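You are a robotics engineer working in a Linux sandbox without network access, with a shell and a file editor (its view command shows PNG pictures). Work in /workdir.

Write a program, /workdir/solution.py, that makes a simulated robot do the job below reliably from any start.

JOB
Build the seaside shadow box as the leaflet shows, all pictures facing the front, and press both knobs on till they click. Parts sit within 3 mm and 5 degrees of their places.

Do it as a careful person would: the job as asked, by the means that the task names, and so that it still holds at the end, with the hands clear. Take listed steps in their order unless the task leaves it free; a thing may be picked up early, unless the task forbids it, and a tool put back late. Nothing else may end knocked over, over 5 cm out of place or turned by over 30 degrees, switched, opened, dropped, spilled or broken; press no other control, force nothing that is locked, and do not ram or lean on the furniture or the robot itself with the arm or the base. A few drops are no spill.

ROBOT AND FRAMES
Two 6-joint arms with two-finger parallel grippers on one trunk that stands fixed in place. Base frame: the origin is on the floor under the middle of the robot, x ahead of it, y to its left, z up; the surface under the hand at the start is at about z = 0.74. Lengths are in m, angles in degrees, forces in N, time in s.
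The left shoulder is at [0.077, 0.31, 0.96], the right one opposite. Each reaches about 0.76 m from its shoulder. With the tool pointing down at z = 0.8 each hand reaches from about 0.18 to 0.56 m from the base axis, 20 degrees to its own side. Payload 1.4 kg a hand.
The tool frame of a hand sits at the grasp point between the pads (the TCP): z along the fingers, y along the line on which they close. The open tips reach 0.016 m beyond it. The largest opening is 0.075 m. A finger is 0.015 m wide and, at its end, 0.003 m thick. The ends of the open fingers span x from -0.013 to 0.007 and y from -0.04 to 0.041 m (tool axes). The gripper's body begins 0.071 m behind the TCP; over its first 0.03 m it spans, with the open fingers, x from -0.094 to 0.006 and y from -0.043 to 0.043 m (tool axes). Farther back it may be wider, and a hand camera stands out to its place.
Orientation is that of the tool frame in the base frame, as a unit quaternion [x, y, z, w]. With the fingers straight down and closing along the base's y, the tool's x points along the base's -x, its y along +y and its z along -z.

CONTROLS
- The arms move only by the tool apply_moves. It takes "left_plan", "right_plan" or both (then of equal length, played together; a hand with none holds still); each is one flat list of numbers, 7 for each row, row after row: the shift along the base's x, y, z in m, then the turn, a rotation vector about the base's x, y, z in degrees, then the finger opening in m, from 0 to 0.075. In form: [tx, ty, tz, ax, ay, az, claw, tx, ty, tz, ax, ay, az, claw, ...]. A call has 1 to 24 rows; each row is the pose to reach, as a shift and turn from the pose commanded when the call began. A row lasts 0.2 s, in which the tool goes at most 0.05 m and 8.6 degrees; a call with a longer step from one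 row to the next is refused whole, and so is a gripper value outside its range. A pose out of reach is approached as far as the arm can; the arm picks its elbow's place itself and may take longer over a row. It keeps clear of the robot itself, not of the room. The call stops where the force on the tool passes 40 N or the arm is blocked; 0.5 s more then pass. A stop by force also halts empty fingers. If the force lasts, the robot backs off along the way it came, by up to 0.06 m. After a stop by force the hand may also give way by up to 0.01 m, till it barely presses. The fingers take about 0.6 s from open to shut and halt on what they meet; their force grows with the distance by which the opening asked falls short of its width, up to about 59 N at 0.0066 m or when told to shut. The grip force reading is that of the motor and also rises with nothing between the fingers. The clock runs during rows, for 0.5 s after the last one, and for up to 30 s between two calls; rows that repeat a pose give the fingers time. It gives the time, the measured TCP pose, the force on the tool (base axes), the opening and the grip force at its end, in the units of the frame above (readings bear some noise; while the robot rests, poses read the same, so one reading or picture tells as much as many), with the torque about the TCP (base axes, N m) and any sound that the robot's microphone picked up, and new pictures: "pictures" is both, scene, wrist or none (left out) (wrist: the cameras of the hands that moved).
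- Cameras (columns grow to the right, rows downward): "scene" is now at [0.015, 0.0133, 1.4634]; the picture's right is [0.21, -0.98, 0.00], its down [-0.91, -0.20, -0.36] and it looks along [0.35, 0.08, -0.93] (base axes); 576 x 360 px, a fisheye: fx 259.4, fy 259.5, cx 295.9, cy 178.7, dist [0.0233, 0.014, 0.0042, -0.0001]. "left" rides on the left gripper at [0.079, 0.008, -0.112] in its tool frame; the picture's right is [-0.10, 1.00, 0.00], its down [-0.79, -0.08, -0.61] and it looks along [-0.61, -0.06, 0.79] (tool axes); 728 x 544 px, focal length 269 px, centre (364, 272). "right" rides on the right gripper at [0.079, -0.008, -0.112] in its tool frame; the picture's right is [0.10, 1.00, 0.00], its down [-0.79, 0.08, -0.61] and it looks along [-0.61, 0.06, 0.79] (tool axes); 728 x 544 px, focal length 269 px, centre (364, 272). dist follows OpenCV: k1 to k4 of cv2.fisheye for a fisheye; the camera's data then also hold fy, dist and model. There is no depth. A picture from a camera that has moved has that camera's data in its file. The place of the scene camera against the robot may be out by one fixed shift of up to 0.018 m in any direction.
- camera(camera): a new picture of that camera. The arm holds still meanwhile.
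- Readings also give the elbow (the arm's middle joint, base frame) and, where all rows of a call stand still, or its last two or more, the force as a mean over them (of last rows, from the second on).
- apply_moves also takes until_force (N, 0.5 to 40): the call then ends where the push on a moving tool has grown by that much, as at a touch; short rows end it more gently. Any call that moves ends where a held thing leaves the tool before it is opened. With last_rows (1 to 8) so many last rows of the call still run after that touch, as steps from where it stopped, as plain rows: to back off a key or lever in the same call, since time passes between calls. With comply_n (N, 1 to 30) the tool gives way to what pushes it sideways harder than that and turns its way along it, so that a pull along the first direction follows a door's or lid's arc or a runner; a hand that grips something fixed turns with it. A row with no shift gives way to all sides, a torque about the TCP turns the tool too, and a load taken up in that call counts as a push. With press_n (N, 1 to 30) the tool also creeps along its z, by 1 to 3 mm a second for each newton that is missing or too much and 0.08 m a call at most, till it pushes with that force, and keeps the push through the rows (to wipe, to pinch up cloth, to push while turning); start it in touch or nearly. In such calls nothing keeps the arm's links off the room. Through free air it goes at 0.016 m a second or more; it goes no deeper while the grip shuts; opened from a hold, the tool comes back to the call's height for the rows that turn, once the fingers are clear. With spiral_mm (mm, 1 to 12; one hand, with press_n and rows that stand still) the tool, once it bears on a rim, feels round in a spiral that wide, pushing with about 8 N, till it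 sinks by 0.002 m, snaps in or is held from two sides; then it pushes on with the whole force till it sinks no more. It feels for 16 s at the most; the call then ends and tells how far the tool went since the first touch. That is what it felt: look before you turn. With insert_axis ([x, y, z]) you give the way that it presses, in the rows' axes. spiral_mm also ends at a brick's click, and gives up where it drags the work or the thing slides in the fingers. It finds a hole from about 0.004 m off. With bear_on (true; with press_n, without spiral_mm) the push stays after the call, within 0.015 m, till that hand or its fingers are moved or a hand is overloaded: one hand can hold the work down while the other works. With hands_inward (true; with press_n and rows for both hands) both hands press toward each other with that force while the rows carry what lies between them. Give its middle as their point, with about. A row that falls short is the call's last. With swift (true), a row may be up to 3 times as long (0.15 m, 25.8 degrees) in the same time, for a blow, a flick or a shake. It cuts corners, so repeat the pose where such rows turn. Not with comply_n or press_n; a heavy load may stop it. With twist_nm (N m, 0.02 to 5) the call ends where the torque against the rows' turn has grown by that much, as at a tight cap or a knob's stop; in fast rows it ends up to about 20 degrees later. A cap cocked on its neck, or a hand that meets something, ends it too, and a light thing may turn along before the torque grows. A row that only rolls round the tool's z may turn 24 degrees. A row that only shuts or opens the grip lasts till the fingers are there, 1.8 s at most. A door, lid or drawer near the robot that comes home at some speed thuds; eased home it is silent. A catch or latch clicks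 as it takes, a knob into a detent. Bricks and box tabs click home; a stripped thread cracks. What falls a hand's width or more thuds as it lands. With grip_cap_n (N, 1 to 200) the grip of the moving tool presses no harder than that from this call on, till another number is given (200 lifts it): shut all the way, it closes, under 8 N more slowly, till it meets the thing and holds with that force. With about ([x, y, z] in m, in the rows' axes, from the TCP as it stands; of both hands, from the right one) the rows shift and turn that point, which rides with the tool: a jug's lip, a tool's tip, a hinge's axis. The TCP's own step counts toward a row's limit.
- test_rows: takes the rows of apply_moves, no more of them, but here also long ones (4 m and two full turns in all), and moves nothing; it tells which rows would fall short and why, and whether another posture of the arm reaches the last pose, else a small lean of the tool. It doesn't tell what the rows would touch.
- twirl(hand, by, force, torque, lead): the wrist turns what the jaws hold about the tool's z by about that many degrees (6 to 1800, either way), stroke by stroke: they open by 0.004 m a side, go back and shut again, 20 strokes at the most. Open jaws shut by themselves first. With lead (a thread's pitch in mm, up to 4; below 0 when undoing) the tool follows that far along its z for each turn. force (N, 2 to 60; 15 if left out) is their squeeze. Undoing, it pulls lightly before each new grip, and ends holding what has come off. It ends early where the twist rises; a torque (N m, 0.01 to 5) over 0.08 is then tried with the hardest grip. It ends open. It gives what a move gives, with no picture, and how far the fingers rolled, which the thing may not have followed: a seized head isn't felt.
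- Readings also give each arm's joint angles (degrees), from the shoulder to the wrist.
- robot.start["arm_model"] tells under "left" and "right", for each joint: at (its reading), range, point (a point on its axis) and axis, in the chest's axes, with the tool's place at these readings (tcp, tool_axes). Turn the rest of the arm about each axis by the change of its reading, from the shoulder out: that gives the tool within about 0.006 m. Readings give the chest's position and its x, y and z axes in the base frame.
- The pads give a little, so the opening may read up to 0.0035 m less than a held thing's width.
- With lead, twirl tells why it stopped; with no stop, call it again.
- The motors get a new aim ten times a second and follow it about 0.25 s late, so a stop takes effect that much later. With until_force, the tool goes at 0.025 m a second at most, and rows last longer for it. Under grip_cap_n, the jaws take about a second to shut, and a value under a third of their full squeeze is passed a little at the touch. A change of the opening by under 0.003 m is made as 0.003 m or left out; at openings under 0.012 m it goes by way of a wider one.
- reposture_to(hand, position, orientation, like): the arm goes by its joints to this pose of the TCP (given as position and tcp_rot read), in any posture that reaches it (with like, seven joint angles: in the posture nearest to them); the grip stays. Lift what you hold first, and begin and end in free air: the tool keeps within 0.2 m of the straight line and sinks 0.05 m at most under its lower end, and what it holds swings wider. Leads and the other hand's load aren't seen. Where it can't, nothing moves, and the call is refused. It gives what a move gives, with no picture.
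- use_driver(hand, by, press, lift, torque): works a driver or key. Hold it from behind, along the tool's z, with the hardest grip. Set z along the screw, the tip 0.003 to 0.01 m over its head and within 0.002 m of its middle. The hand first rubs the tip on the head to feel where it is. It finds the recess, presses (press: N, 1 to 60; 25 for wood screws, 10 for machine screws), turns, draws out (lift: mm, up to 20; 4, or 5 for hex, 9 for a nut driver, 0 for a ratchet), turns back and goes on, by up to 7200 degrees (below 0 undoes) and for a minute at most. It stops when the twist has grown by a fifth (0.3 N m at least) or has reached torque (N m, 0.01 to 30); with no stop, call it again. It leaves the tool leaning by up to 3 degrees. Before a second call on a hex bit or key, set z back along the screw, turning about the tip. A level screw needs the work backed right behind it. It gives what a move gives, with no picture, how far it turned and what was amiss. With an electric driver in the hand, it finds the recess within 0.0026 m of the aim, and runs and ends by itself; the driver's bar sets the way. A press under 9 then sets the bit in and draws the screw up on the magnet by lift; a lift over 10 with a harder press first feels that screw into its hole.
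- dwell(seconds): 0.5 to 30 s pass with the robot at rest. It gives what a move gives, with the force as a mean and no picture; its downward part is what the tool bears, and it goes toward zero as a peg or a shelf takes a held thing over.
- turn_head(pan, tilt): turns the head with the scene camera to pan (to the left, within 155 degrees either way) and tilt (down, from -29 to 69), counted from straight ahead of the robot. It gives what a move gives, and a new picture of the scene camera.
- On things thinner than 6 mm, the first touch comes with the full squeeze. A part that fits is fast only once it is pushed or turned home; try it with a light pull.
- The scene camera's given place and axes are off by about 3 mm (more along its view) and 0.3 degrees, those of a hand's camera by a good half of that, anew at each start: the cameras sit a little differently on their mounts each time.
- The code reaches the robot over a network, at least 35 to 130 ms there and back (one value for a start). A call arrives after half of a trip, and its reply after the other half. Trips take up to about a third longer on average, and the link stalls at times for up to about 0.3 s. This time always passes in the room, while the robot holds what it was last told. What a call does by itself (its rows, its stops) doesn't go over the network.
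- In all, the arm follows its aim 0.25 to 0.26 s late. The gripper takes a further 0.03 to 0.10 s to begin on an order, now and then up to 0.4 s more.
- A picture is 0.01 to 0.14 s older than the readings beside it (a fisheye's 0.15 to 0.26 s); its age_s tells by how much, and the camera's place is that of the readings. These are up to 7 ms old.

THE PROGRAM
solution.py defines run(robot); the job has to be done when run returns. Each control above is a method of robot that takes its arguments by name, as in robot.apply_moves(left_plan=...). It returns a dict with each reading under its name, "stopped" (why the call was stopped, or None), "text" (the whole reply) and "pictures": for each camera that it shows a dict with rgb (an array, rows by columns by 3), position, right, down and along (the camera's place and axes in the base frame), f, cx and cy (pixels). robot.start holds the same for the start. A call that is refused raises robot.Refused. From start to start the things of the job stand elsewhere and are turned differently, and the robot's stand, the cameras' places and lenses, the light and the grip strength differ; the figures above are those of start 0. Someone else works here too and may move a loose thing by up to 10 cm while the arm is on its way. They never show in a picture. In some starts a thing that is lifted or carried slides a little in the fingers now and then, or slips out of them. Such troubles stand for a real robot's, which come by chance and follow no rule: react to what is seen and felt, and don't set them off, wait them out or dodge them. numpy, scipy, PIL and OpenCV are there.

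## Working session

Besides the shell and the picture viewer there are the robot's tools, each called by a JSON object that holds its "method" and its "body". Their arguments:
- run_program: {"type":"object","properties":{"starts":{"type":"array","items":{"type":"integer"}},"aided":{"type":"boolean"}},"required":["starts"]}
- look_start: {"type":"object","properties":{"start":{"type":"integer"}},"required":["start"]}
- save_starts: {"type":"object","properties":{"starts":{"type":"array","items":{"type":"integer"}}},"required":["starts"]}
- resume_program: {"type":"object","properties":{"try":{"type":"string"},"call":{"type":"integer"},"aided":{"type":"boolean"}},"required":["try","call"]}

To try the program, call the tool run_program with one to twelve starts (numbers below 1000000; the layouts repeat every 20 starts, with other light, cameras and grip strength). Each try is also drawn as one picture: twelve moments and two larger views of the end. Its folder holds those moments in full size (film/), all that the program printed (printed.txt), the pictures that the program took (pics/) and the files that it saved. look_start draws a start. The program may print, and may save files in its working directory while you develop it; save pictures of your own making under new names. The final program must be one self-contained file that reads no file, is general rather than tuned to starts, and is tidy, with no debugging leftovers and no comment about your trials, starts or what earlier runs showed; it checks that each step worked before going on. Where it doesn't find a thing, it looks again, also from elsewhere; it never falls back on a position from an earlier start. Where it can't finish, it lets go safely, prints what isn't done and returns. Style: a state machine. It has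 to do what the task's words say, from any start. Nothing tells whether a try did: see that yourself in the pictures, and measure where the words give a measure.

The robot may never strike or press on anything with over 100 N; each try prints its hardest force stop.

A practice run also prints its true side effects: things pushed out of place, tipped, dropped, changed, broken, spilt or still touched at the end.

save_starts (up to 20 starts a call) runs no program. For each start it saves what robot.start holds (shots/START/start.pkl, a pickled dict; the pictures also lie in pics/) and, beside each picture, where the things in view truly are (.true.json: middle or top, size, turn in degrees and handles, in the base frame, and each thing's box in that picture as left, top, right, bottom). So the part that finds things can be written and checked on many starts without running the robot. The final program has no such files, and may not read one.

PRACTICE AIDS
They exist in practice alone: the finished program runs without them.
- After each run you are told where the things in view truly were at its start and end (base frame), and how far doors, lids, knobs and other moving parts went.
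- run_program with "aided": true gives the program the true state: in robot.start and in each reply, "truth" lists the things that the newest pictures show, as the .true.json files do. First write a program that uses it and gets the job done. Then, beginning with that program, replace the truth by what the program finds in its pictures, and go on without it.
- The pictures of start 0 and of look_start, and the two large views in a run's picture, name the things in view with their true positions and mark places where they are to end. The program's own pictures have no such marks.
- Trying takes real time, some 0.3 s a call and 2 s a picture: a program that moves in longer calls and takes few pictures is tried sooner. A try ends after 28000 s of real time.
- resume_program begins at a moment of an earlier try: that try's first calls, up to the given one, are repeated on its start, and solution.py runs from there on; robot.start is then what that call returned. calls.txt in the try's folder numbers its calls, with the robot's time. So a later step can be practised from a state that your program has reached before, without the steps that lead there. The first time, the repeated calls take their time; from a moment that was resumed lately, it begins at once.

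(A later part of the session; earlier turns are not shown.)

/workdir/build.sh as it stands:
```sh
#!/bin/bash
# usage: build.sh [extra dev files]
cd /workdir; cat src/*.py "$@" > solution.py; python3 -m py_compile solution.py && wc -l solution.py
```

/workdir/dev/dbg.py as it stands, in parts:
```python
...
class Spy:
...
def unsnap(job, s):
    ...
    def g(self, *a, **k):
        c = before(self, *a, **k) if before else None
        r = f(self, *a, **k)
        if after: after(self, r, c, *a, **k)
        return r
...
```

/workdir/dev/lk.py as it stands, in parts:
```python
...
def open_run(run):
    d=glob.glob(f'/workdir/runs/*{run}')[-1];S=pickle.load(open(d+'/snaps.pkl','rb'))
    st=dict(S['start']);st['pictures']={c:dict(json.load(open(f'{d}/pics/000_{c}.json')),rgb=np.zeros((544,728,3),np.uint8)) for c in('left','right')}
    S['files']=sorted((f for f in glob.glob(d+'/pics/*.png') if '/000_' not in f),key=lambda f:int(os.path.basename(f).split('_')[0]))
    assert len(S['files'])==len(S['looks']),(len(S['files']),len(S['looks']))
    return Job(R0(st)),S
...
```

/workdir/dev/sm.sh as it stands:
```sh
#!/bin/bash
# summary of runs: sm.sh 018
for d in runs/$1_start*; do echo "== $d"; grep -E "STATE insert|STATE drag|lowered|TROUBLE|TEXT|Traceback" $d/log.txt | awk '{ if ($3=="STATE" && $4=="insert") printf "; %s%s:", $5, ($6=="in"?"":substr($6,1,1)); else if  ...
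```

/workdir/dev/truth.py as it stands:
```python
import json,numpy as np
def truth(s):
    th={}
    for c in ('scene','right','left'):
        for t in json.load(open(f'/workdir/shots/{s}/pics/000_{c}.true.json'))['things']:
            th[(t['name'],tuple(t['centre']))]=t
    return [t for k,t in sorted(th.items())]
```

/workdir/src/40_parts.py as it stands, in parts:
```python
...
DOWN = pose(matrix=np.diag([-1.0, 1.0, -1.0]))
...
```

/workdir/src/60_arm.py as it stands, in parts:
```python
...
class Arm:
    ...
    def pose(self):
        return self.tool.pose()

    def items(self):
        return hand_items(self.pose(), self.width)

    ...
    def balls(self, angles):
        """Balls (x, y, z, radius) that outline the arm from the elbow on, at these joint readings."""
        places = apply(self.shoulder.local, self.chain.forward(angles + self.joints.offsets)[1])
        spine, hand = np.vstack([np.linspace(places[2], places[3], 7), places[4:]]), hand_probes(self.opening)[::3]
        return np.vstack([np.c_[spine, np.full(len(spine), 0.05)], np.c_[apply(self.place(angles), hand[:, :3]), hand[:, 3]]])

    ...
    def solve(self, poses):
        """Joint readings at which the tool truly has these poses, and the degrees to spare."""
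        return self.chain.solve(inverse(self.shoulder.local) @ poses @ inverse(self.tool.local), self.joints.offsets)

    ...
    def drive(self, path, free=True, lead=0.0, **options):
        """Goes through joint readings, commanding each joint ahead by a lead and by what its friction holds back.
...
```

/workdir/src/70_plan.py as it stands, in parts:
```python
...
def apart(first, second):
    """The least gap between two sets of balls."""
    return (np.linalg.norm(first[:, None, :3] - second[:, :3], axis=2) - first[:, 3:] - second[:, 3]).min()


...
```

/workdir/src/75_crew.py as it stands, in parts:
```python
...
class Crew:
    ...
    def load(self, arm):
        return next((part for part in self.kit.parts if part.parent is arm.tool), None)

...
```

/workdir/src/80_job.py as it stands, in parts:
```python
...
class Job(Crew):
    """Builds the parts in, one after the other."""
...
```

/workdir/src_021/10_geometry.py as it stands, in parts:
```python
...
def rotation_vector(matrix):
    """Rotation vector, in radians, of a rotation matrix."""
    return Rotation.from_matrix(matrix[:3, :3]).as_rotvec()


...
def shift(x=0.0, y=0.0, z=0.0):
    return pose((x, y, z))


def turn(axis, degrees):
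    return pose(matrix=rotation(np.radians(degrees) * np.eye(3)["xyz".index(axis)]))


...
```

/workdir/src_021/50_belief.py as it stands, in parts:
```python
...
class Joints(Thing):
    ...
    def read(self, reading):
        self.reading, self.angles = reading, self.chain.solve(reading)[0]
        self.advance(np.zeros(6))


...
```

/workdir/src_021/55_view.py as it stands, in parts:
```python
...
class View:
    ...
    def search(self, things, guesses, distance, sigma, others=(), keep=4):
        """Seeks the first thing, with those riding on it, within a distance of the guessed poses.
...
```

```bash
cd /workdir && dev/sm.sh 022; python3 dev/fin.py runs/022_start4 runs/022_start8 runs/022_start10; grep -n "TROUBLE\|TEXT" runs/022_start9/log.txt | head -30; tail -75 runs/022_start9/log.txt | cut -c1-220
```

```text
== runs/022_start10
 [drag]; surf: 0.5; beachh: 0.4; boat: 1.1; wave: 0.3; pier: 0.7; lighthouse: 0.3; bigw: -0.1 [drag]; lefts: 0.6; rights: -0.1; sky: 0.5; pane: 0.5; topf: 0.7; frontk: 2.2 snap; backk: -2.0 snap [drag]
 582 1280 END todo []
== runs/022_start4
 [drag]; surf: 8.5 8.3 8.3 1.4; beachh: 0.5; boat: -0.3; wave: 0.0; pier: -1.0; lighthouse: 0.6; bigw: 0.3; bigw: -0.3; lefts: 0.2; rights: 0.1; sky: -0.4; pane: 0.5; topf: -0.1; frontk: 3.0 2.5 2.4 snap; backk: -0.7 snap
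 627 1450 END todo []
== runs/022_start8
 [drag]; surf: 1.3; beachh: 1.5; boat: 10.6 1.3; wave: 1.4; pier: 1.0; lighthouse: 10.5 10.4 1.5; bigw: 0.7; bigw: 0.2; lefts: 0.5; rights: 0.2; sky: -0.5; pane: 1.5; topf: -0.2; frontk: 4.3 4.5 -2.6 snap; backk: 6.3 -1.3 snap
 637 1586 END todo []
== runs/022_start9
 [drag]; surf: 0.6; beachh: 0.6; boat: 0.1; wave: 11.5 0.4 txt@211 !T@212 txt@215 !T@216 txt@219 !T@220 txt@223 !T@224 txt@227 !T@228 txt@231 !T@232 txt@235 !T@236 txt@239 !T@240 txt@241
 245  415 END todo ['pier', 'lighthouse', 'big wheel', 'left side panel', 'right side panel', 'sky', 'pane', 'top frame', 'front knob', 'back knob']
261: 211  364    TEXT ['right hand out of reach, approached as far as the arm can: row 7 (row 7: the arm would meet the other arm; short by 0.005 m and 5.0 degrees)']
263: 212  366 TROUBLE the right arm was stopped: out of reach
268: 215  370    TEXT ['left hand out of reach, approached as far as the arm can: row 1 (row 1: the arm would meet the other arm; short by 0.009 m and 1.0 degrees)']
270: 216  372 TROUBLE the left arm was stopped: out of reach
275: 219  376    TEXT ['left hand out of reach, approached as far as the arm can: row 1 (row 1: the arm would meet the other arm; short by 0.005 m and 1.0 degrees)']
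277: 220  378 TROUBLE the left arm was stopped: out of reach
282: 223  382    TEXT ['left hand out of reach, approached as far as the arm can: row 1 (row 1: the arm would meet the other arm; short by 0.005 m and 1.0 degrees)']
284: 224  384 TROUBLE the left arm was stopped: out of reach
289: 227  387    TEXT ['left hand out of reach, approached as far as the arm can: row 1 (row 1: the arm would meet the other arm; short by 0.004 m and 1.0 degrees)']
291: 228  389 TROUBLE the left arm was stopped: out of reach
296: 231  393    TEXT ['left hand out of reach, approached as far as the arm can: row 1 (row 1: the arm would meet the other arm; short by 0.004 m and 1.0 degrees)']
298: 232  395 TROUBLE the left arm was stopped: out of reach
303: 235  398    TEXT ['left hand out of reach, approached as far as the arm can: row 1 (row 1: the arm would meet the other arm; short by 0.005 m and 1.0 degrees)']
305: 236  400 TROUBLE the left arm was stopped: out of reach
310: 239  404    TEXT ['left hand out of reach, approached as far as the arm can: row 1 (row 1: the arm would meet the other arm; short by 0.005 m and 1.0 degrees)']
312: 240  406 TROUBLE the left arm was stopped: out of reach
314: 241  407    TEXT ['heard: thud']
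 194  332 STATE inspect wave 
 195  333   look#55R box  500:0.98:0.94 d1.7 (0.0 -0.1 -0.0)(-0.0 0.0 -0.1) err(4 -3 0) y-0.4 t0/0 
 195  333     spot wave 439:0.33 d1.5 (0.0 0.0 0.0)(0.0 0.0 -0.0) err(4 -2 -0) y0.6 t0/0 => (0.0 0.0 0.2)(0.0 0.0 0.0)
 196  334   look#56L box  500:0.81:0.93 d2.0 (0.3 0.3 0.4)(-0.0 -0.2 -0.0) err(4 -3 0) y-0.4 t0/0 
 196  334     spot wave 356:0.92 d1.2 (-0.1 0.0 -0.7)(-0.1 -0.5 -0.2) err(4 -2 -1) y0.4 t0/0 => (-0.0 0.0 -0.6)(-0.1 -0.5 -0.2)
 196  334 STATE pick pier x-12 lean0 yaw-0
 198  339   reach left (0.450 0.426 0.840) (-0.5 -0.1 -0.4)(-0.2 -0.2 0.5) q (-24 38 86 55 91 66) off (-0.5 0.1 0.3 1.1 -1.3 0.2) w28.6
 199  340   look#57L cutout board  500:0.99:0.96 d3.4 (-3.0 -0.6 -1.4)(-0.6 0.7 0.1) err(4 -1 -1) y-0.2 t0/0 
 199  340   settle 0 (1.7 1.0 -0.8)(0.5 -0.8 0.5) -> (1.7 1.0 -0.8)(0.5 -0.8 0.5)
 200  341   glide (-0.6 0.7 0.6)(-0.1 0.2 0.1) w28.6 F(-0.2 0.4 1.7) T(-0.02 0.01 -0.01)
 201  342   look#58L cutout board  500:0.89:0.94 d1.7 (0.4 0.0 -0.6)(-0.0 0.2 -0.2) err(4 -1 -1) y-0.2 t0/0 
 204  343   settle 3 (-1.6 2.2 -1.4)(0.0 0.0 -0.1) -> (-0.2 -0.1 0.3)(-0.3 -0.2 0.2)
 205  345   jaws 3.4 (0.3 0.5 -0.0)(-0.2 0.1 -0.0) F(-1.9 -0.6 -0.1) T(-0.01 -0.01 0.00)
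 206  347   glide (-0.6 1.0 -1.4)(0.0 0.1 -0.1) w3.4 F(-0.1 0.2 -1.8) T(0.04 -0.03 0.02)
 206  347 STATE carry pier 
 208  355   reach left (0.432 0.004 0.923) (1.4 1.0 -0.9)(-0.4 0.0 0.2) q (35 52 41 85 91 78) off (-0.5 0.0 0.3 1.1 -1.6 0.1) w3.4
 209  356   look#59L box  500:0.85:0.93 d2.5 (3.0 0.6 0.4)(0.0 -0.6 -0.1) err(4 -3 0) y-0.4 t0/0 
 211  364    TEXT ['right hand out of reach, approached as far as the arm can: row 7 (row 7: the arm would meet the other arm; short by 0.005 m and 5.0 degrees)']
 212  366   wait
 212  366 TROUBLE the right arm was stopped: out of reach
 212  366 STATE recover pier 
 213  367   jaws 3.4 (0.3 1.1 0.1)(-0.1 0.0 0.1) F(-0.9 0.7 -0.0) T(-0.04 0.03 -0.01)
 214  368   jaws 33.8 (0.1 -0.1 -0.0)(-0.0 0.0 0.0) F(1.9 1.0 0.0) T(-0.02 0.03 0.04)
 214  368 STATE survey pier 
 215  370    TEXT ['left hand out of reach, approached as far as the arm can: row 1 (row 1: the arm would meet the other arm; short by 0.009 m and 1.0 degrees)']
 216  372   wait
 216  372 TROUBLE the left arm was stopped: out of reach
 216  372 STATE recover pier 
 217  373   jaws 3.4 (0.0 -0.0 0.1)(-0.0 0.0 0.0) F(-1.2 0.8 -0.2) T(0.02 0.03 -0.03)
 218  375   jaws 33.8 (0.2 -0.0 0.1)(0.0 -0.0 -0.0) F(2.0 0.9 0.1) T(-0.01 0.03 0.03)
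 218  375 STATE survey pier 
 219  376    TEXT ['left hand out of reach, approached as far as the arm can: row 1 (row 1: the arm would meet the other arm; short by 0.005 m and 1.0 degrees)']
 220  378   wait
 220  378 TROUBLE the left arm was stopped: out of reach
 220  378 STATE recover pier 
 221  380   jaws 3.4 (0.0 0.0 0.0)(-0.0 -0.0 -0.0) F(-0.9 0.7 -0.1) T(-0.01 0.00 0.01)
 222  381   jaws 33.8 (0.2 -0.0 -0.3)(0.0 -0.0 -0.0) F(1.6 0.9 0.3) T(0.02 0.00 0.00)
 222  381 STATE survey pier 
 223  382    TEXT ['left hand out of reach, approached as far as the arm can: row 1 (row 1: the arm would meet the other arm; short by 0.005 m and 1.0 degrees)']
 224  384   wait
 224  384 TROUBLE the left arm was stopped: out of reach
 224  384 STATE recover pier 
 225  385   jaws 3.4 (0.0 0.0 0.0)(0.0 -0.0 0.0) F(-0.8 0.7 -0.3) T(0.01 -0.02 0.00)
 226  386   jaws 33.8 (0.1 -0.0 -0.0)(0.0 -0.0 -0.0) F(1.6 0.9 0.0) T(-0.03 0.04 0.02)
 226  386 STATE survey pier 
 227  387    TEXT ['left hand out of reach, approached as far as the arm can: row 1 (row 1: the arm would meet the other arm; short by 0.004 m and 1.0 degrees)']
 228  389   wait
 228  389 TROUBLE the left arm was stopped: out of reach
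 228  389 STATE recover pier 
 229  390   jaws 3.4 (0.0 -0.0 0.1)(-0.0 0.0 0.0) F(-1.1 0.7 0.1) T(-0.01 0.04 -0.02)
 230  392   jaws 33.8 (0.1 -0.1 -0.0)(-0.0 0.0 0.0) F(1.6 0.8 -0.1) T(0.04 0.01 0.05)
 230  392 STATE survey pier 
 231  393    TEXT ['left hand out of reach, approached as far as the arm can: row 1 (row 1: the arm would meet the other arm; short by 0.004 m and 1.0 degrees)']
 232  395   wait
 232  395 TROUBLE the left arm was stopped: out of reach
 232  395 STATE recover pier 
 233  396   jaws 3.4 (0.0 0.0 0.0)(-0.0 0.0 -0.0) F(-1.0 0.4 -0.2) T(0.03 0.01 0.03)
 234  397   jaws 33.8 (0.1 -0.0 -0.0)(0.0 -0.0 -0.0) F(1.2 0.6 -0.4) T(0.04 0.03 0.02)
 234  397 STATE put_back pier 
 235  398    TEXT ['left hand out of reach, approached as far as the arm can: row 1 (row 1: the arm would meet the other arm; short by 0.005 m and 1.0 degrees)']
 236  400   wait
 236  400 TROUBLE the left arm was stopped: out of reach
 236  400 STATE recover pier 
 237  401   jaws 3.4 (0.0 0.0 0.0)(-0.0 0.0 -0.0) F(-0.7 0.7 -0.2) T(0.04 -0.02 -0.01)
 238  403   jaws 33.8 (0.1 -0.0 -0.0)(-0.0 0.0 -0.1) F(1.4 0.7 0.0) T(-0.01 0.05 0.00)
 238  403 STATE put_back pier 
 239  404    TEXT ['left hand out of reach, approached as far as the arm can: row 1 (row 1: the arm would meet the other arm; short by 0.005 m and 1.0 degrees)']
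 240  406   wait
 240  406 TROUBLE the left arm was stopped: out of reach
 240  406 STATE give_up pier 
 241  407    TEXT ['heard: thud']
 241  407   jaws 15.4 (-0.1 -0.4 3.4)(-0.1 0.1 -0.0) F(1.8 -1.3 0.7) T(0.01 -0.04 0.02)
 243  412   reach left (0.186 0.480 0.990) (1.6 -2.5 2.2)(-1.0 0.6 -0.2) q (-56 -4 106 76 92 -2) off (-0.5 -0.0 0.3 1.1 -1.4 0.2) w15.4
 245  415   reach right (0.186 -0.480 0.990) (0.7 -1.9 -2.6)(-0.0 0.8 0.2) q (-57 -5 105 76 89 -4) off (-0.2 -0.3 0.2 2.9 0.9 2.0) w33.8
 245  415 END todo ['pier', 'lighthouse', 'big wheel', 'left side panel', 'right side panel', 'sky', 'pane', 'top frame', 'front knob', 'back knob']Traceback (most recent call last):
  File "/workdir/dev/fin.py", line 6, in <module>
    job,S=open_run(run);print('==',run)
          ~~~~~~~~^^^^^
  File "<string>", line 10, in open_run
IndexError: list index out of range
```

View /workdir/runs/022_start9/film.png

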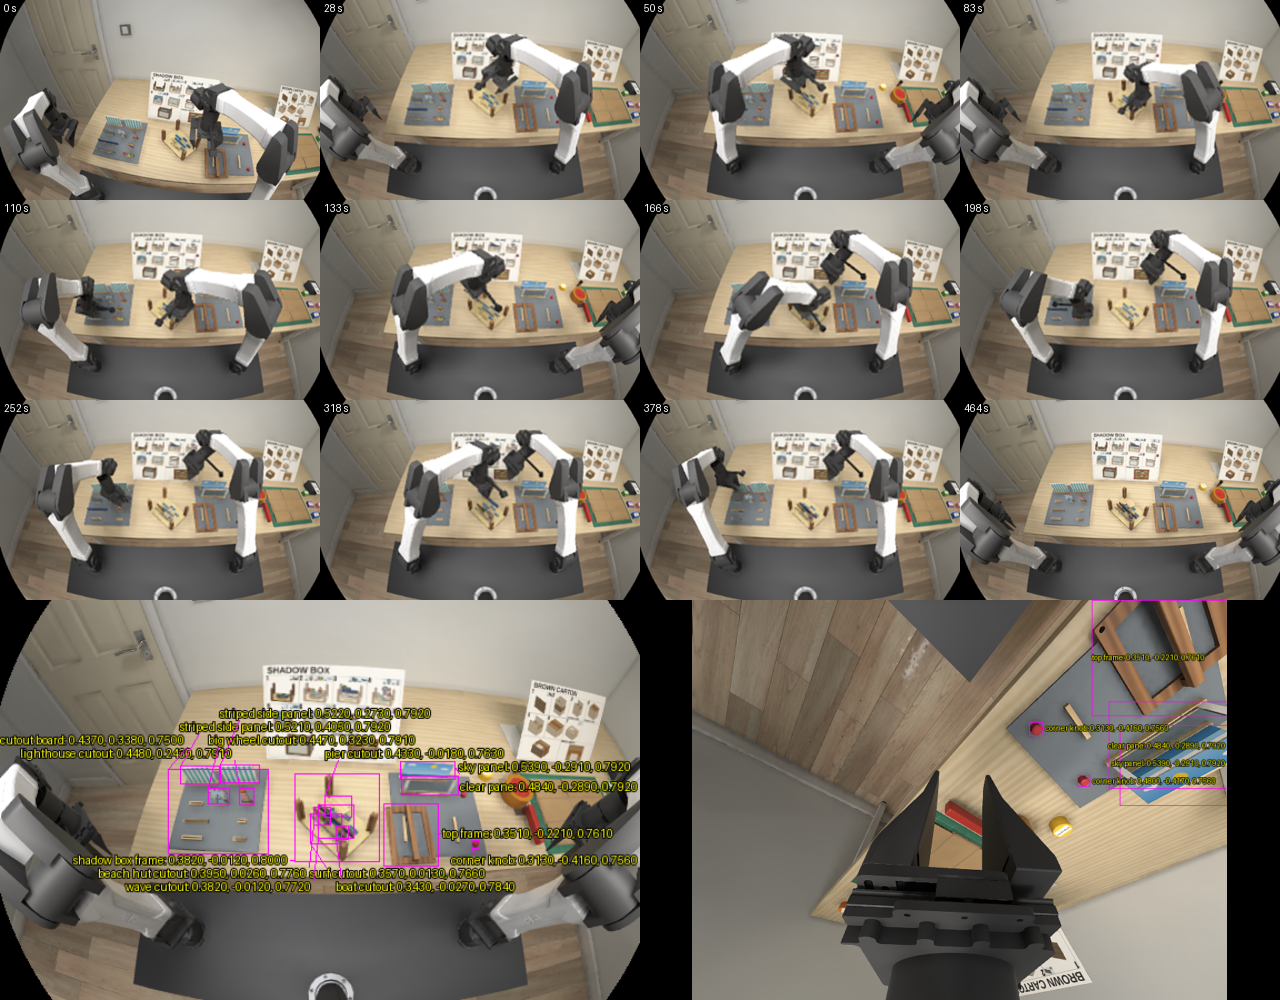

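```bash
cd /workdir && sed -n 205,216p runs/022_start9/calls.txt | cut -c1-600; cat dev/lk.py | head -30; cat dev/fin.py; cat dev/load.py; ls runs/022_start9/film
```

```text
205 387.6 s apply_moves
206 389.8 s apply_moves
207 395.0 s apply_moves
208 398.0 s apply_moves
209 398.1 s camera
210 404.6 s apply_moves
211 406.6 s apply_moves
212 408.2 s dwell
213 409.6 s apply_moves
214 411.0 s apply_moves
215 412.1 s apply_moves
216 413.7 s dwell
"""usage: lk.py RUN LOOK[,LOOK..] [crop x0,y0,x1,y1] : picture beside overlay after refit"""
exec(open('/workdir/dev/load.py').read())
import json
from PIL import Image
_d=open('/workdir/dev/dbg.py').read()
exec(_d[_d.index('def f3'):_d.index('TNAME')]);exec(_d[_d.index('def unsnap'):_d.index('def wrap_method')])
class R0:
    def __init__(s,start): s.start=start
def open_run(run):
    d=glob.glob(f'/workdir/runs/*{run}')[-1];S=pickle.load(open(d+'/snaps.pkl','rb'))
    st=dict(S['start']);st['pictures']={c:dict(json.load(open(f'{d}/pics/000_{c}.json')),rgb=np.zeros((544,728,3),np.uint8)) for c in('left','right')}
    S['files']=sorted((f for f in glob.glob(d+'/pics/*.png') if '/000_' not in f),key=lambda f:int(os.path.basename(f).split('_')[0]))
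    assert len(S['files'])==len(S['looks']),(len(S['files']),len(S['looks']))
    return Job(R0(st)),S
def get_view(job,S,n):
    s=S['looks'][n];unsnap(job,s);side,c=list(s['shot'].items())[0]
    fs=[S['files'][n]]
    c=dict(c,rgb=np.array(Image.open(fs[0]).convert('RGB')))
    N={t.name:t for t in job.belief.things};N[None]=None;main=[(x[0],[N[n] for n in x[1:]]) for x in s['steps']]
    if side=='scene': return View(job.belief,overhead_picture(c)[0],job.head),main
    return View(job.belief,hand_picture(c),job.arms[side].camera,job.screens),main
if __name__=='__main__':
    job,S=open_run(sys.argv[1]);rows=[]
    box=[int(x) for x in sys.argv[3].split(',')] if len(sys.argv)>3 else [200,130,530,420]
    for n in map(int,sys.argv[2].split(',')):
        v,main=get_view(job,S,n);m=[getattr(job,f)(v,*a) for f,a in main];print(n,[vars(x) if isinstance(x,Match) else x for x in m])
        k=min(3,760/(box[2]-box[0]));o=overlay(v.picture,v.camera.pose(),[t.item() for t in job.kit.things()]+v.screens(),k)
        raw=cv2.resize(v.picture.rgb,o.shape[1::-1],interpolation=cv2.INTER_CUBIC);sl=np.s_[int(box[1]*k):int(box[3]*k),int(box[0]*k):int(box[2]*k)]
        rows.append(np.hstack([raw[sl],o[sl]]))
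    Image.fromarray(np.vstack(rows)).save('/workdir/v/a.png')
"""final truth of each part against its seat (aided runs)"""
import sys
src=open('/workdir/dev/lk.py').read().split("if __name__")[0]
exec(src);exec(_d[_d.index('TNAME ='):_d.index('def vs_truth')])
for run in sys.argv[1:]:
    job,S=open_run(run);print('==',run)
    last={}
    for s in S['looks']:
        T={}
        for t in s['truth'] or []: T.setdefault(t['name'],[]).append(t)
        if 'shadow box frame' not in T: continue
        unsnap(job,s);b=T['shadow box frame'][0];B=job.kit.box.pose()
        yaw=heading(B)+wrap(b['yaw']-heading(B),180);Bt=shift(*b['centre'][:2],TABLE_Z)@turn('z',yaw)
        for p in job.kit.parts:
            if p not in job.todo and TNAME.get(p.name,p.name) in T:
                k=p.mesh.packed().corners;c=apply(p.seat,(k.min(0)+k.max(0))/2)
                e=min(((apply(inverse(Bt),t['centre'])-c)*1000 for t in T[TNAME.get(p.name,p.name)]),key=np.linalg.norm)
                t=min(T[TNAME.get(p.name,p.name)],key=lambda t:np.linalg.norm(apply(inverse(Bt),t['centre'])-c))
                if np.linalg.norm(e)<30: last.setdefault(p.name,[]).append(np.r_[e,t['tilt']])
    for n,v in last.items(): v=np.array(v);print('%-17s'%n,v[-1].round(1),'mean',v.mean(0).round(1),'max tilt',v[:,3].max())
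print(t)
import sys,pickle,time,glob,os
sys.path.insert(0,'/workdir');sys.path.insert(0,'/workdir/dev')
for f in sorted(glob.glob('/workdir/src/*.py')): exec(compile(open(f).read(),f,'exec'))
from mont import mont,zoom
from truth import truth
np.set_printoptions(precision=2,suppress=True,linewidth=200)
def overlay(P,cam,items,s=1):
    lens=P.lens.scaled(s);col,own,near=render(items,cam,lens,2)
    im=cv2.resize(P.rgb,(lens.width,lens.height),interpolation=cv2.INTER_CUBIC)
    e=cv2.Canny(col,30,60)>0;im[e]=(im[e]*0.35+np.array([0,255,0])*0.65).astype(np.uint8);return im
def shot(s): return pickle.load(open(f'/workdir/shots/{s}/start.pkl','rb'))
00_0s.png
01_28s.png
02_50s.png
03_83s.png
04_110s.png
05_133s.png
06_166s.png
07_198s.png
08_252s.png
09_318s.png
10_378s.png
11_464s.png
```

```bash
cd /workdir && python3 dev/fin.py 022_start4 022_start8 022_start10; cat > /tmp/a.py <<'E'
src=open('/workdir/dev/lk.py').read().split("if __name__")[0]
exec(src)
job,S=open_run('022_start9')
s=[s for s in S['states'] if s['state']=='recover'][0];unsnap(job,s)
L,R=job.arms['left'],job.arms['right']
a,b=L.balls(L.joints.angles),R.balls(R.joints.angles)
D=np.linalg.norm(a[:,None,:3]-b[:,:3],axis=2)-a[:,3:]-b[:,3]
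i,j=np.unravel_index(D.argmin(),D.shape);print(D.min(),i,j,a[i],b[j],len(a))
print(L.joints.angles,R.joints.angles)
print(L.pose(),R.pose())
print(a[:10]*1000,b[:10]*1000)
print((D[:9,:9]*1000).round())
print(S['start']['arm_model']['left'])
for d in S['drives'][-5:]:print(d)
# smallest gap in all runs at the ends of drives
for run in sorted(glob.glob('/workdir/runs/02[12]_start*')):
    job,S=open_run(os.path.basename(run));L,R=job.arms['left'],job.arms['right'];g=[]
    for s in S['looks']:
        unsnap(job,s);g.append(apart(L.balls(L.joints.angles),R.balls(R.joints.angles)))
    print(run,(np.sort(g)[:12]*1000).round())
E
python3 /tmp/a.py
```

```text
== 022_start4
surf              [ 0.7 -0.4  1.5  0. ] mean [0.4 0.2 1.5 0. ] max tilt 0.0
beach huts        [ 0.  -0.7  1.5  0. ] mean [-0.2 -0.   1.5  0. ] max tilt 0.0
boat              [0.1 0.1 1.  0. ] mean [0.1 0.1 1.  0. ] max tilt 0.0
wave              [ 0. -1.  1.  0.] mean [-0.4 -0.1  1.   0. ] max tilt 0.0
pier              [-0.2 -0.7  1.5  0. ] mean [-0.4 -0.3  1.5  0. ] max tilt 0.0
lighthouse        [-0.2 -0.6  1.5  0. ] mean [-0.3 -0.2  1.5  0. ] max tilt 0.0
big wheel         [-0.2 -0.9  1.5  0. ] mean [-0.5 -0.1  1.5  0.1] max tilt 5.0
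left side panel   [0.3 0.3 1.  0. ] mean [0.3 0.3 1.  0. ] max tilt 0.0
right side panel  [-0.3 -0.3  1.   0. ] mean [-0.3 -0.3  1.   0. ] max tilt 0.0
sky               [ 0.4 -1.2  1.   0. ] mean [ 0.2 -0.8  1.   0. ] max tilt 0.0
pane              [ 0.4 -0.6  1.   0. ] mean [ 0.4 -0.6  1.   0. ] max tilt 0.0
top frame         [ 0.4 -0.9  1.3  0. ] mean [ 0.4 -0.9  1.3  0. ] max tilt 0.0
front knob        [ 0.3 -0.6  1.7  0. ] mean [ 0.3 -0.6  1.7  0. ] max tilt 0.0
== 022_start8
surf              [0.  0.  1.5 0. ] mean [-0.6  0.   1.5  0. ] max tilt 0.0
beach huts        [-0.   0.   1.5  0. ] mean [-0.3  0.   1.5  0. ] max tilt 0.0
boat              [0. 0. 1. 0.] mean [0. 0. 1. 0.] max tilt 0.0
wave              [0. 0. 1. 0.] mean [-0.1  0.   1.   0. ] max tilt 0.0
pier              [0.  0.  1.5 0. ] mean [0.  0.  1.5 0. ] max tilt 0.0
lighthouse        [0.  0.  1.5 0. ] mean [0.  0.  1.5 0. ] max tilt 0.0
big wheel         [-0.   0.   1.5  0. ] mean [-0.   0.1  1.5  0.1] max tilt 3.0
left side panel   [0.4 0.  1.  0. ] mean [0.3 0.  1.  0. ] max tilt 0.0
right side panel  [-0.4 -1.   1.   0. ] mean [-0.4 -1.   1.   0. ] max tilt 0.0
sky               [ 0.  -0.4  1.   0. ] mean [ 0.  -0.4  1.   0. ] max tilt 0.0
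pane              [ 0.  -0.6  1.   0. ] mean [ 0.  -0.6  1.   0. ] max tilt 0.0
top frame         [0.  0.  1.3 0. ] mean [0.  0.  1.3 0. ] max tilt 0.0
front knob        [-0.5  0.5  1.7  0. ] mean [-0.5  0.5  1.7  0. ] max tilt 0.0
== 022_start10
surf              [0.6 0.  1.5 0. ] mean [ 0.4 -0.1  1.5  0. ] max tilt 0.0
beach huts        [1.3 0.4 1.5 0. ] mean [0.7 0.3 1.5 0. ] max tilt 0.0
boat              [ 0.3 -0.3  1.   0. ] mean [ 0.2 -0.3  1.   0. ] max tilt 0.0
wave              [1. 0. 1. 0.] mean [0.8 0.  1.  0. ] max tilt 0.0
pier              [0.7 0.5 1.5 0. ] mean [0.7 0.4 1.5 0. ] max tilt 0.0
lighthouse        [-0.4  0.8  1.5  0. ] mean [-0.3  0.5  1.5  0. ] max tilt 0.0
big wheel         [0.4 0.1 1.5 0. ] mean [0.4 0.1 1.5 0. ] max tilt 0.0
left side panel   [ 0.4 -0.4  1.   0. ] mean [ 0.4 -0.4  1.   0. ] max tilt 0.0
right side panel  [ 0.6 -0.6  1.   0. ] mean [0.6 0.2 1.  0. ] max tilt 0.0
sky               [ 1.  -0.4  1.   0. ] mean [1.  0.3 1.  0. ] max tilt 0.0
pane              [-0.  -0.6  1.   0. ] mean [-0.  -0.4  1.   0. ] max tilt 0.0
top frame         [1.  1.  1.3 0. ] mean [1.  1.  1.3 0. ] max tilt 0.0
front knob        [0.4 0.1 1.7 0. ] mean [0.4 0.1 1.7 0. ] max tilt 0.0
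back knob         [ 0.6 -0.1  1.7  0. ] mean [ 0.6 -0.1  1.7  0. ] max tilt 0.0
{'name': 'corner knob', 'centre': [0.459, -0.001, 0.859], 'size': [0.018, 0.018, 0.017], 'yaw': 98.0, 'tilt': 0, 'foot_top_z': [0.851, 0.868]}
0.050462265147686355 79 7 [ 0.42 -0.01  1.05  0.01] [ 0.36 -0.1   1.07  0.05] 80
[34.67 52.55 41.04 85.36 91.41 78.42] [ 35.58   8.29 115.6   42.44  94.32  36.82]
[[-0.71 -0.7   0.    0.43]
 [-0.7   0.71  0.01  0.  ]
 [-0.01  0.01 -1.    0.92]
 [ 0.    0.    0.    1.  ]] [[-0.98  0.06  0.21  0.32]
 [ 0.07  1.    0.04 -0.11]
 [-0.2   0.05 -0.98  0.89]
 [ 0.    0.    0.    1.  ]]
[[ 259.51  170.65 1120.79   50.  ]
 [ 293.8   147.4  1128.02   50.  ]
 [ 328.08  124.15 1135.25   50.  ]
 [ 362.37  100.9  1142.48   50.  ]
 [ 396.66   77.65 1149.71   50.  ]
 [ 430.95   54.4  1156.94   50.  ]
 [ 465.23   31.15 1164.18   50.  ]
 [ 497.6     9.38 1089.91   50.  ]
 [ 464.71   31.76 1054.87   50.  ]
 [ 426.18   -0.13  908.25    0.  ]] [[ 122.41 -268.85 1217.54   50.  ]
 [ 154.6  -245.96 1203.14   50.  ]
 [ 186.79 -223.08 1188.75   50.  ]
 [ 218.98 -200.19 1174.36   50.  ]
 [ 251.17 -177.3  1159.96   50.  ]
 [ 283.36 -154.42 1145.57   50.  ]
 [ 315.55 -131.53 1131.18   50.  ]
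 [ 358.64 -101.03 1065.92   50.  ]
 [ 334.25 -122.28 1023.98   50.  ]
 [ 316.33  -93.59  871.22    0.  ]]
[[370. 337. 306. 277. 250. 227. 208. 194. 217.]
 [359. 324. 290. 259. 229. 203. 180. 164. 192.]
 [351. 314. 279. 244. 212. 182. 156. 138. 170.]
 [347. 309. 271. 235. 200. 167. 137. 116. 154.]
 [347. 308. 269. 231. 194. 158. 125. 101. 144.]
 [351. 311. 271. 232. 193. 156. 120.  94. 141.]
 [359. 318. 278. 238. 199. 160. 124.  96. 146.]
 [384. 342. 301. 259. 217. 175. 134.  79. 120.]
 [384. 342. 300. 258. 217. 175. 134.  70. 104.]]
{'at': [-43.48, 4.28, 0.0, 102.19, 72.92, 90.59, -43.35], 'range': [[-148.0, 173.0], [-88.0, 118.0], [0.0, 0.0], [2.0, 175.0], [-88.0, 88.0], [2.0, 178.0], [-118.0, 118.0]], 'point': [[0.06, 0.3, -0.0409], [0.0745, 0.3137, 0.0], [0.0745, 0.3137, 0.0], [0.0888, 0.3273, 0.2633], [0.2717, 0.5007, 0.2513], [0.3009, 0.5284, 0.1777], [0.2722, 0.5017, 0.142]], 'axis': [[0.0, 0.0, -1.0], [-0.6881, 0.7256, 0.0], [0.0, 0.0, 0.0], [-0.6881, 0.7256, 0.0], [-0.6881, 0.7256, 0.0], [0.7256, 0.688, 0.0105], [-0.0005, -0.0148, 0.9999]], 'slides': [False, False, False, False, False, False, False], 'tcp': [0.2283, 0.5036, 0.011], 'tool_axes': [[-1.0, -0.0023, -0.0006], [-0.0024, 0.9999, 0.0148], [0.0005, 0.0148, -0.9999]]}
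{'side': 'left', 'start': array([-23.34,  42.09,  88.72,  48.59,  92.2 ,  66.79]), 'goal': array([-23.34,  42.31,  88.72,  48.59,  92.2 ,  66.54]), 'n': 1, 'end': array([-23.34,  42.14,  88.95,  48.46,  92.27,  66.54]), 'cmd': array([-23.32,  42.81,  88.51,  48.57,  92.1 ,  66.44]), 'sag': array([ 0.02, -0.27, -0.21, -0.01, -0.1 ,  0.1 ]), 'friction': array([0.16, 0.77, 0.4 , 0.23, 0.24, 0.19]), 'free': True}
{'side': 'left', 'start': array([-23.32,  42.24,  88.77,  48.78,  92.29,  66.57]), 'goal': array([-23.33,  39.62,  86.49,  53.69,  92.29,  66.57]), 'n': 7, 'end': array([-23.34,  39.62,  86.11,  53.96,  92.33,  66.63]), 'cmd': array([-23.3 ,  38.62,  85.88,  53.9 ,  92.19,  66.66]), 'sag': array([ 0.02, -0.22, -0.21, -0.01, -0.1 ,  0.1 ]), 'friction': array([0.16, 0.79, 0.4 , 0.23, 0.24, 0.19]), 'free': True}
{'side': 'left', 'start': array([-23.34,  39.62,  86.11,  53.96,  92.33,  66.63]), 'goal': array([34.6 , 51.95, 42.28, 84.75, 91.81, 78.45]), 'n': 32, 'end': array([34.67, 52.3 , 41.45, 85.3 , 91.43, 78.32]), 'cmd': array([34.78, 52.52, 41.83, 84.85, 91.49, 78.74]), 'sag': array([ 0.02, -0.22, -0.1 , -0.09, -0.1 ,  0.1 ]), 'friction': array([0.16, 0.79, 0.36, 0.2 , 0.24, 0.19]), 'free': True}
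{'side': 'left', 'start': array([34.68, 52.43, 42.28, 84.49, 91.39, 78.34]), 'goal': array([-56.09,  -2.61, 104.75,  76.86,  91.5 ,  -1.89]), 'n': 34, 'end': array([-56.2 ,  -3.75, 106.13,  75.62,  92.42,  -1.75]), 'cmd': array([-56.24,  -3.68, 105.22,  76.76,  91.67,  -1.96]), 'sag': array([-0.  , -0.32,  0.15, -0.26,  0.02,  0.13]), 'friction': array([0.15, 0.75, 0.32, 0.16, 0.2 , 0.21]), 'free': True}
{'side': 'right', 'start': array([ 35.67,   8.1 , 115.8 ,  42.44,  94.32,  36.79]), 'goal': array([-57.62,  -3.75, 105.17,  75.85,  89.18,  -4.75]), 'n': 25, 'end': array([-57.27,  -4.68, 105.28,  75.82,  89.06,  -4.24]), 'cmd': array([-57.64,  -4.47, 104.93,  76.13,  88.86,  -5.06]), 'sag': array([ 0.08, -0.06,  0.13,  0.01, -0.06, -0.07]), 'friction': array([0.1 , 0.66, 0.37, 0.27, 0.26, 0.25]), 'free': True}
/workdir/runs/021_start15 [46. 51. 51. 52. 53. 54. 54. 61. 62. 62. 62. 62.]
/workdir/runs/021_start4 [288. 370. 380. 383. 394. 402. 436. 453. 499. 499. 505. 505.]
/workdir/runs/021_start6 [60. 61. 61. 63. 64. 65. 65. 65. 65. 66. 66. 67.]
/workdir/runs/021_start9 [54. 56. 58. 58. 59. 60. 60. 60. 61. 61. 61. 61.]
/workdir/runs/022_start10 [62. 62. 63. 64. 65. 65. 66. 66. 66. 66. 66. 66.]
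/workdir/runs/022_start4 [60. 61. 61. 62. 62. 62. 63. 64. 65. 65. 65. 65.]
/workdir/runs/022_start8 [50. 60. 61. 61. 61. 63. 63. 64. 64. 65. 65. 66.]
/workdir/runs/022_start9 [44. 56. 57. 57. 58. 58. 59. 61. 61. 61. 62. 63.]
```

```bash
cd /workdir && cat > /tmp/exp.py <<'E'


def run(robot):
    import pickle
    rng = np.random.default_rng(1)
    job = Job(robot); L, R = job.arms["left"], job.arms["right"]; out = []
    def go(arm, T):
        q = arm.solve(T)[0]
        arm.drive(list(np.linspace(arm.joints.angles, q, 16)))
    go(R, shift(0.3, -0.36, 1.0) @ turn("z", -20) @ DOWN)
    shown = 0
    for k in range(7):
        while True:
            T = shift(rng.uniform(0.3, 0.42), rng.uniform(-0.02, 0.08), 0.93) @ turn("z", rng.uniform(-150, 60)) @ turn("y", rng.uniform(-30, 5)) @ DOWN
            if L.solve(T)[1] > 6: break
        go(L, T)
        n = 0
        while n < 36:
            G = shift(rng.uniform(0.22, 0.5), rng.uniform(-0.1, 0.1), rng.uniform(0.83, 1.05)) @ turn("z", rng.uniform(-100, 140)) @ turn("y", rng.uniform(-50, 30)) @ turn("x", rng.uniform(-40, 40)) @ DOWN
            q, spare = R.solve(G)
            if spare < 5: continue
            path = np.linspace(R.joints.angles, q, 200)
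            g = np.array([apart(R.balls(a), L.balls(L.joints.angles)) for a in path[::2]]).repeat(2)
            if g.min() > 0.0: continue
            i0, i1 = np.argmax(g < 0.09), np.argmax(g < 0.0)
            rows = np.vstack([np.linspace(path[0], path[i0], 6)[1:], np.linspace(path[i0], path[i1], 20)[1:]])
            o = R.command
            plan = [[*(T[:3, 3] - o[:3, 3]), *np.degrees(rotation_vector(T[:3, :3] @ o[:3, :3].T)), 0.03] for T in map(R.aim, rows)]
            try:
                rep = robot.test_rows(right_plan=np.ravel(plan).tolist())
            except robot.Refused as e:
                print("refused", e); n += 1; continue
            if shown < 3: print({k: v for k, v in rep.items() if k != "pictures"}); shown += 1
            out.append(dict(left=L.chain.solve(L.command)[0], lread=L.joints.angles, rows=rows + R.sag, text=rep["text"], lw=L.width)); n += 1
    rep = robot.test_rows(right_plan=[0, 0, 0.01, 0, 0, 0, 0.03]); print(rep)
    pickle.dump(dict(out=out, start={k: v for k, v in robot.start.items() if k != "pictures"}), open("exp.pkl", "wb"))
E
./build.sh /tmp/exp.py
```

```text
2646 solution.py
```

{"method": "run_program", "body": {"starts": [9], "aided": true}}

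```text
start 9: the program ran to its end; ended at 89 s after 263 calls; force stops 0; side effects: none; picture: runs/023_start9/film.png
truly, at the start (base frame, m): shadow box frame middle [0.456, -0.013, 0.8], turned -132.0 degrees; surf cutout middle [0.33, 0.399, 0.76], turned -89.0 degrees; beach hut cutout middle [0.332, 0.252, 0.77], turned -89.0 degrees; boat cutout middle [0.387, 0.253, 0.778], turned -89.0 degrees; wave cutout middle [0.385, 0.4, 0.765], turned -89.0 degrees; pier cutout middle [0.445, 0.413, 0.778], turned -89.0 degrees; lighthouse cutout middle [0.447, 0.243, 0.791], turned -89.0 degrees; big wheel cutout middle [0.446, 0.323, 0.791], turned -89.0 degrees; striped side panel middle [0.52, 0.405, 0.792], turned -89.0 degrees; striped side panel middle [0.522, 0.273, 0.792], turned -89.0 degrees; sky panel middle [0.539, -0.291, 0.792], turned -92.0 degrees; clear pane middle [0.484, -0.289, 0.792], turned -92.0 degrees; top frame middle [0.351, -0.221, 0.761], turned -179.0 degrees; corner knob middle [0.313, -0.416, 0.756], turned 60.0 degrees; corner knob middle [0.48, -0.417, 0.756], turned 9.0 degrees; panel board middle [0.422, -0.316, 0.75], turned -92.0 degrees
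truly, at the end (base frame, m): shadow box frame middle [0.456, -0.013, 0.8], turned -132.0 degrees; surf cutout middle [0.33, 0.399, 0.76], turned -89.0 degrees; beach hut cutout middle [0.332, 0.252, 0.77], turned -89.0 degrees; boat cutout middle [0.387, 0.253, 0.778], turned -89.0 degrees; wave cutout middle [0.385, 0.4, 0.765], turned -89.0 degrees; pier cutout middle [0.445, 0.413, 0.778], turned -89.0 degrees; lighthouse cutout middle [0.447, 0.243, 0.791], turned -89.0 degrees; big wheel cutout middle [0.446, 0.323, 0.791], turned -89.0 degrees; striped side panel middle [0.52, 0.405, 0.792], turned -89.0 degrees; striped side panel middle [0.522, 0.273, 0.792], turned -89.0 degrees; sky panel middle [0.539, -0.291, 0.792], turned -92.0 degrees; clear pane middle [0.484, -0.289, 0.792], turned -92.0 degrees; top frame middle [0.351, -0.221, 0.761], turned -179.0 degrees; corner knob middle [0.313, -0.416, 0.756], turned 60.0 degrees; corner knob middle [0.48, -0.417, 0.756], turned 9.0 degrees; panel board middle [0.422, -0.316, 0.75], turned -92.0 degrees
: [0.28, 0.28, 0.02], 'yaw': -92.0, 'tilt': 0, 'foot_top_z': [0.74, 0.759]}]}
{'stopped': None, 'text': 'every row is in reach', 'every row is in reach': '', 'truth': [{'name': 'shadow box frame', 'centre': [0.456, -0.013, 0.8], 'size': [0.176, 0.124, 0.12], 'yaw': -132.0, 'tilt': 0, 'foot_top_z': [0.74, 0.859]}, {'name': 'surf cutout', 'centre': [0.33, 0.399, 0.76], 'size': [0.128, 0.004, 0.025], 'yaw': -89.0, 'tilt': 0, 'foot_top_z': [0.747, 0.772]}, {'name': 'beach hut cutout', 'centre': [0.332, 0.252, 0.77], 'size': [0.06, 0.004, 0.045], 'yaw': -89.0, 'tilt': 0, 'foot_top_z': [0.747, 0.792]}, {'name': 'boat cutout', 'centre': [0.387, 0.253, 0.778], 'size': [0.044, 0.004, 0.062], 'yaw': -89.0, 'tilt': 0,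 'foot_top_z': [0.747, 0.809]}, {'name': 'wave cutout', 'centre': [0.385, 0.4, 0.765], 'size': [0.132, 0.004, 0.036], 'yaw': -89.0, 'tilt': 0, 'foot_top_z': [0.747, 0.783]}, {'name': 'pier cutout', 'centre': [0.445, 0.413, 0.778], 'size': [0.068, 0.004, 0.061], 'yaw': -89.0, 'tilt': 0, 'foot_top_z': [0.747, 0.808]}, {'name': 'lighthouse cutout', 'centre': [0.447, 0.243, 0.791], 'size': [0.036, 0.004, 0.087], 'yaw': -89.0, 'tilt': 0, 'foot_top_z': [0.747, 0.834]}, {'name': 'big wheel cutout', 'centre': [0.446, 0.323, 0.791], 'size': [0.058, 0.004, 0.087], 'yaw': -89.0, 'tilt': 0, 'foot_top_z': [0.747, 0.834]}, {'name': 'striped side panel', 'centre': [0.52, 0.405, 0.792], 'size': [0.1, 0.004, 0.09], 'yaw': -89.0, 'tilt': 0, 'foot_top_z': [0.747, 0.837]}, {'name': 'striped side panel', 'centre': [0.522, 0.273, 0.792], 'size': [0.1, 0.004, 0.09], 'yaw': -89.0, 'tilt': 0, 'foot_top_z': [0.747, 0.837]}, {'name': 'sky panel', 'centre': [0.539, -0.291, 0.792], 'size': [0.152, 0.004, 0.09], 'yaw': -92.0, 'tilt': 0, 'foot_top_z': [0.747, 0.837]}, {'name': 'clear pane', 'centre': [0.484, -0.289, 0.792], 'size': [0.152, 0.004, 0.09], 'yaw': -92.0, 'tilt': 0, 'foot_top_z': [0.747, 0.837]}, {'name': 'top frame', 'centre': [0.351, -0.221, 0.761], 'size': [0.176, 0.124, 0.028], 'yaw': -179.0, 'tilt': 0, 'foot_top_z': [0.747, 0.775]}, {'name': 'corner knob', 'centre': [0.313, -0.416, 0.756], 'size': [0.018, 0.018, 0.017], 'yaw': 60.0, 'tilt': 0, 'foot_top_z': [0.747, 0.764]}, {'name': 'corner knob', 'centre': [0.48, -0.417, 0.756], 'size': [0.018, 0.018, 0.017], 'yaw': 9.0, 'tilt': 0, 'foot_top_z': [0.747, 0.764]}, {'name': 'panel board', 'centre': [0.422, -0.316, 0.75], 'size': [0.28, 0.28, 0.02], 'yaw': -92.0, 'tilt': 0, 'foot_top_z': [0.74, 0.759]}], 'pictures': {}}
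```

```bash
cd /workdir && cat > /tmp/a.py <<'E'
src=open('/workdir/dev/lk.py').read().split("if __name__")[0]
exec(src)
import re
job,S=open_run('022_start9');E=pickle.load(open('runs/023_start9/exp.pkl','rb'));out=E['out']
for o in out[:4]: print(o['text'][:700]);print()
L,R=job.arms['left'],job.arms['right'];res=[]
for o in out:
    m=re.search(r'row (\d+): the arm would meet the other arm',o['text'])
    a=L.balls(o['left'])
    if not m: print('none',o['text'][:150]);continue
    k=int(m.group(1))-1;b=R.balls(o['rows'][k])
    D=np.linalg.norm(a[:,None,:3]-b[:,:3],axis=2)-a[:,3:]-b[:,3]
    i,j=np.unravel_index(D.argmin(),D.shape);res.append((D.min()*1000,i,j,k))
res=np.array(sorted(res));print(res[::6].round());print(res[-25:].round());print(len(res))
E
python3 /tmp/a.py
```

```text
right hand would fall short: row 24 (row 24: the arm would meet the other arm; short by 0.008 m and 2.0 degrees; no clear posture reaches the last pose from here; it does with the tool turned by [-8.0, 12.0, 4.0] degrees about the base axes)

right hand would fall short: row 22, 23, 24 (row 22: the arm would meet the other arm; short by 0.004 m and 0.0 degrees; no clear posture reaches the last pose from here; it does with the tool turned by [8.0, 13.0, -3.0] degrees about the base axes)

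every row is in reach

every row is in reach

none every row is in reach
none every row is in reach
none every row is in reach
none every row is in reach
none every row is in reach
none every row is in reach
none every row is in reach
none every row is in reach
none every row is in reach
none every row is in reach
none every row is in reach
none every row is in reach
none every row is in reach
none every row is in reach
none every row is in reach
none every row is in reach
none every row is in reach
none every row is in reach
none every row is in reach
none every row is in reach
none every row is in reach
none every row is in reach
none every row is in reach
none every row is in reach
none every row is in reach
none every row is in reach
none every row is in reach
none every row is in reach
none every row is in reach
none every row is in reach
none every row is in reach
none every row is in reach
none every row is in reach
none every row is in reach
none every row is in reach
none every row is in reach
none every row is in reach
none every row is in reach
none every row is in reach
none every row is in reach
none every row is in reach
none every row is in reach
none every row is in reach
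none every row is in reach
none every row is in reach
none every row is in reach
none every row is in reach
none every row is in reach
none every row is in reach
none every row is in reach
none every row is in reach
none every row is in reach
none every row is in reach
none every row is in reach
none every row is in reach
none every row is in reach
none every row is in reach
none every row is in reach
none every row is in reach
none every row is in reach
none every row is in reach
none every row is in reach
none every row is in reach
none every row is in reach
none every row is in reach
none every row is in reach
none every row is in reach
none every row is in reach
none every row is in reach
none every row is in reach
none every row is in reach
none every row is in reach
none every row is in reach
none every row is in reach
none every row is in reach
none every row is in reach
none every row is in reach
none every row is in reach
none every row is in reach
none every row is in reach
none every row is in reach
none every row is in reach
none every row is in reach
none every row is in reach
none every row is in reach
none every row is in reach
none every row is in reach
none every row is in reach
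none every row is in reach
none every row is in reach
none every row is in reach
none every row is in reach
none every row is in reach
none every row is in reach
none every row is in reach
none every row is in reach
none every row is in reach
none every row is in reach
none every row is in reach
none every row is in reach
none every row is in reach
none every row is in reach
none every row is in reach
none every row is in reach
none every row is in reach
none every row is in reach
none every row is in reach
none every row is in reach
none every row is in reach
none every row is in reach
none every row is in reach
none every row is in reach
none every row is in reach
none every row is in reach
none every row is in reach
none every row is in reach
none every row is in reach
none every row is in reach
none every row is in reach
none every row is in reach
none every row is in reach
none every row is in reach
none every row is in reach
none every row is in reach
none every row is in reach
none every row is in reach
none every row is in reach
none every row is in reach
none every row is in reach
none every row is in reach
none every row is in reach
none every row is in reach
none every row is in reach
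none every row is in reach
none every row is in reach
none every row is in reach
none every row is in reach
none every row is in reach
none every row is in reach
none every row is in reach
none every row is in reach
none every row is in reach
none every row is in reach
none every row is in reach
none every row is in reach
none every row is in reach
none every row is in reach
none every row is in reach
none every row is in reach
none every row is in reach
none every row is in reach
none every row is in reach
none every row is in reach
none every row is in reach
none every row is in reach
none every row is in reach
none every row is in reach
none every row is in reach
none every row is in reach
none every row is in reach
none every row is in reach
none every row is in reach
none every row is in reach
none every row is in reach
none every row is in reach
none every row is in reach
none every row is in reach
none every row is in reach
[[-6.  7.  7. 23.]
 [-3. 69. 21. 23.]
 [-2. 38.  7. 23.]
 [-1. 38. 78. 23.]
 [ 0.  7.  7. 22.]
 [ 1.  7.  7. 22.]
 [ 2. 64.  7. 22.]
 [ 3.  7. 12. 22.]
 [ 5.  7. 69. 22.]
 [ 5.  6.  7. 22.]
 [ 6.  7.  6. 22.]
 [ 7.  6.  7. 20.]
 [ 9.  7.  8. 21.]
 [13.  7.  7. 20.]]
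[[ 6.  7.  6. 21.]
 [ 6.  7.  6. 22.]
 [ 7.  6.  7. 21.]
 [ 7.  7.  7. 21.]
 [ 7.  7.  7. 21.]
 [ 7. 68.  7. 21.]
 [ 7.  7. 16. 21.]
 [ 7.  6.  7. 20.]
 [ 8. 70. 11. 22.]
 [ 8.  7.  8. 21.]
 [ 8.  7. 78. 21.]
 [ 8.  7. 12. 20.]
 [ 9. 69.  7. 20.]
 [ 9.  7.  8. 21.]
 [11. 68.  7. 20.]
 [12. 34.  8. 19.]
 [12. 68. 10. 21.]
 [12.  7. 34. 19.]
 [13.  7. 12. 20.]
 [13.  7.  7. 20.]
 [15. 69.  7. 20.]
 [20. 79.  7. 19.]
 [23.  7. 79. 18.]
 [24.  7. 34. 17.]
 [25.  7. 34. 17.]]
84
```

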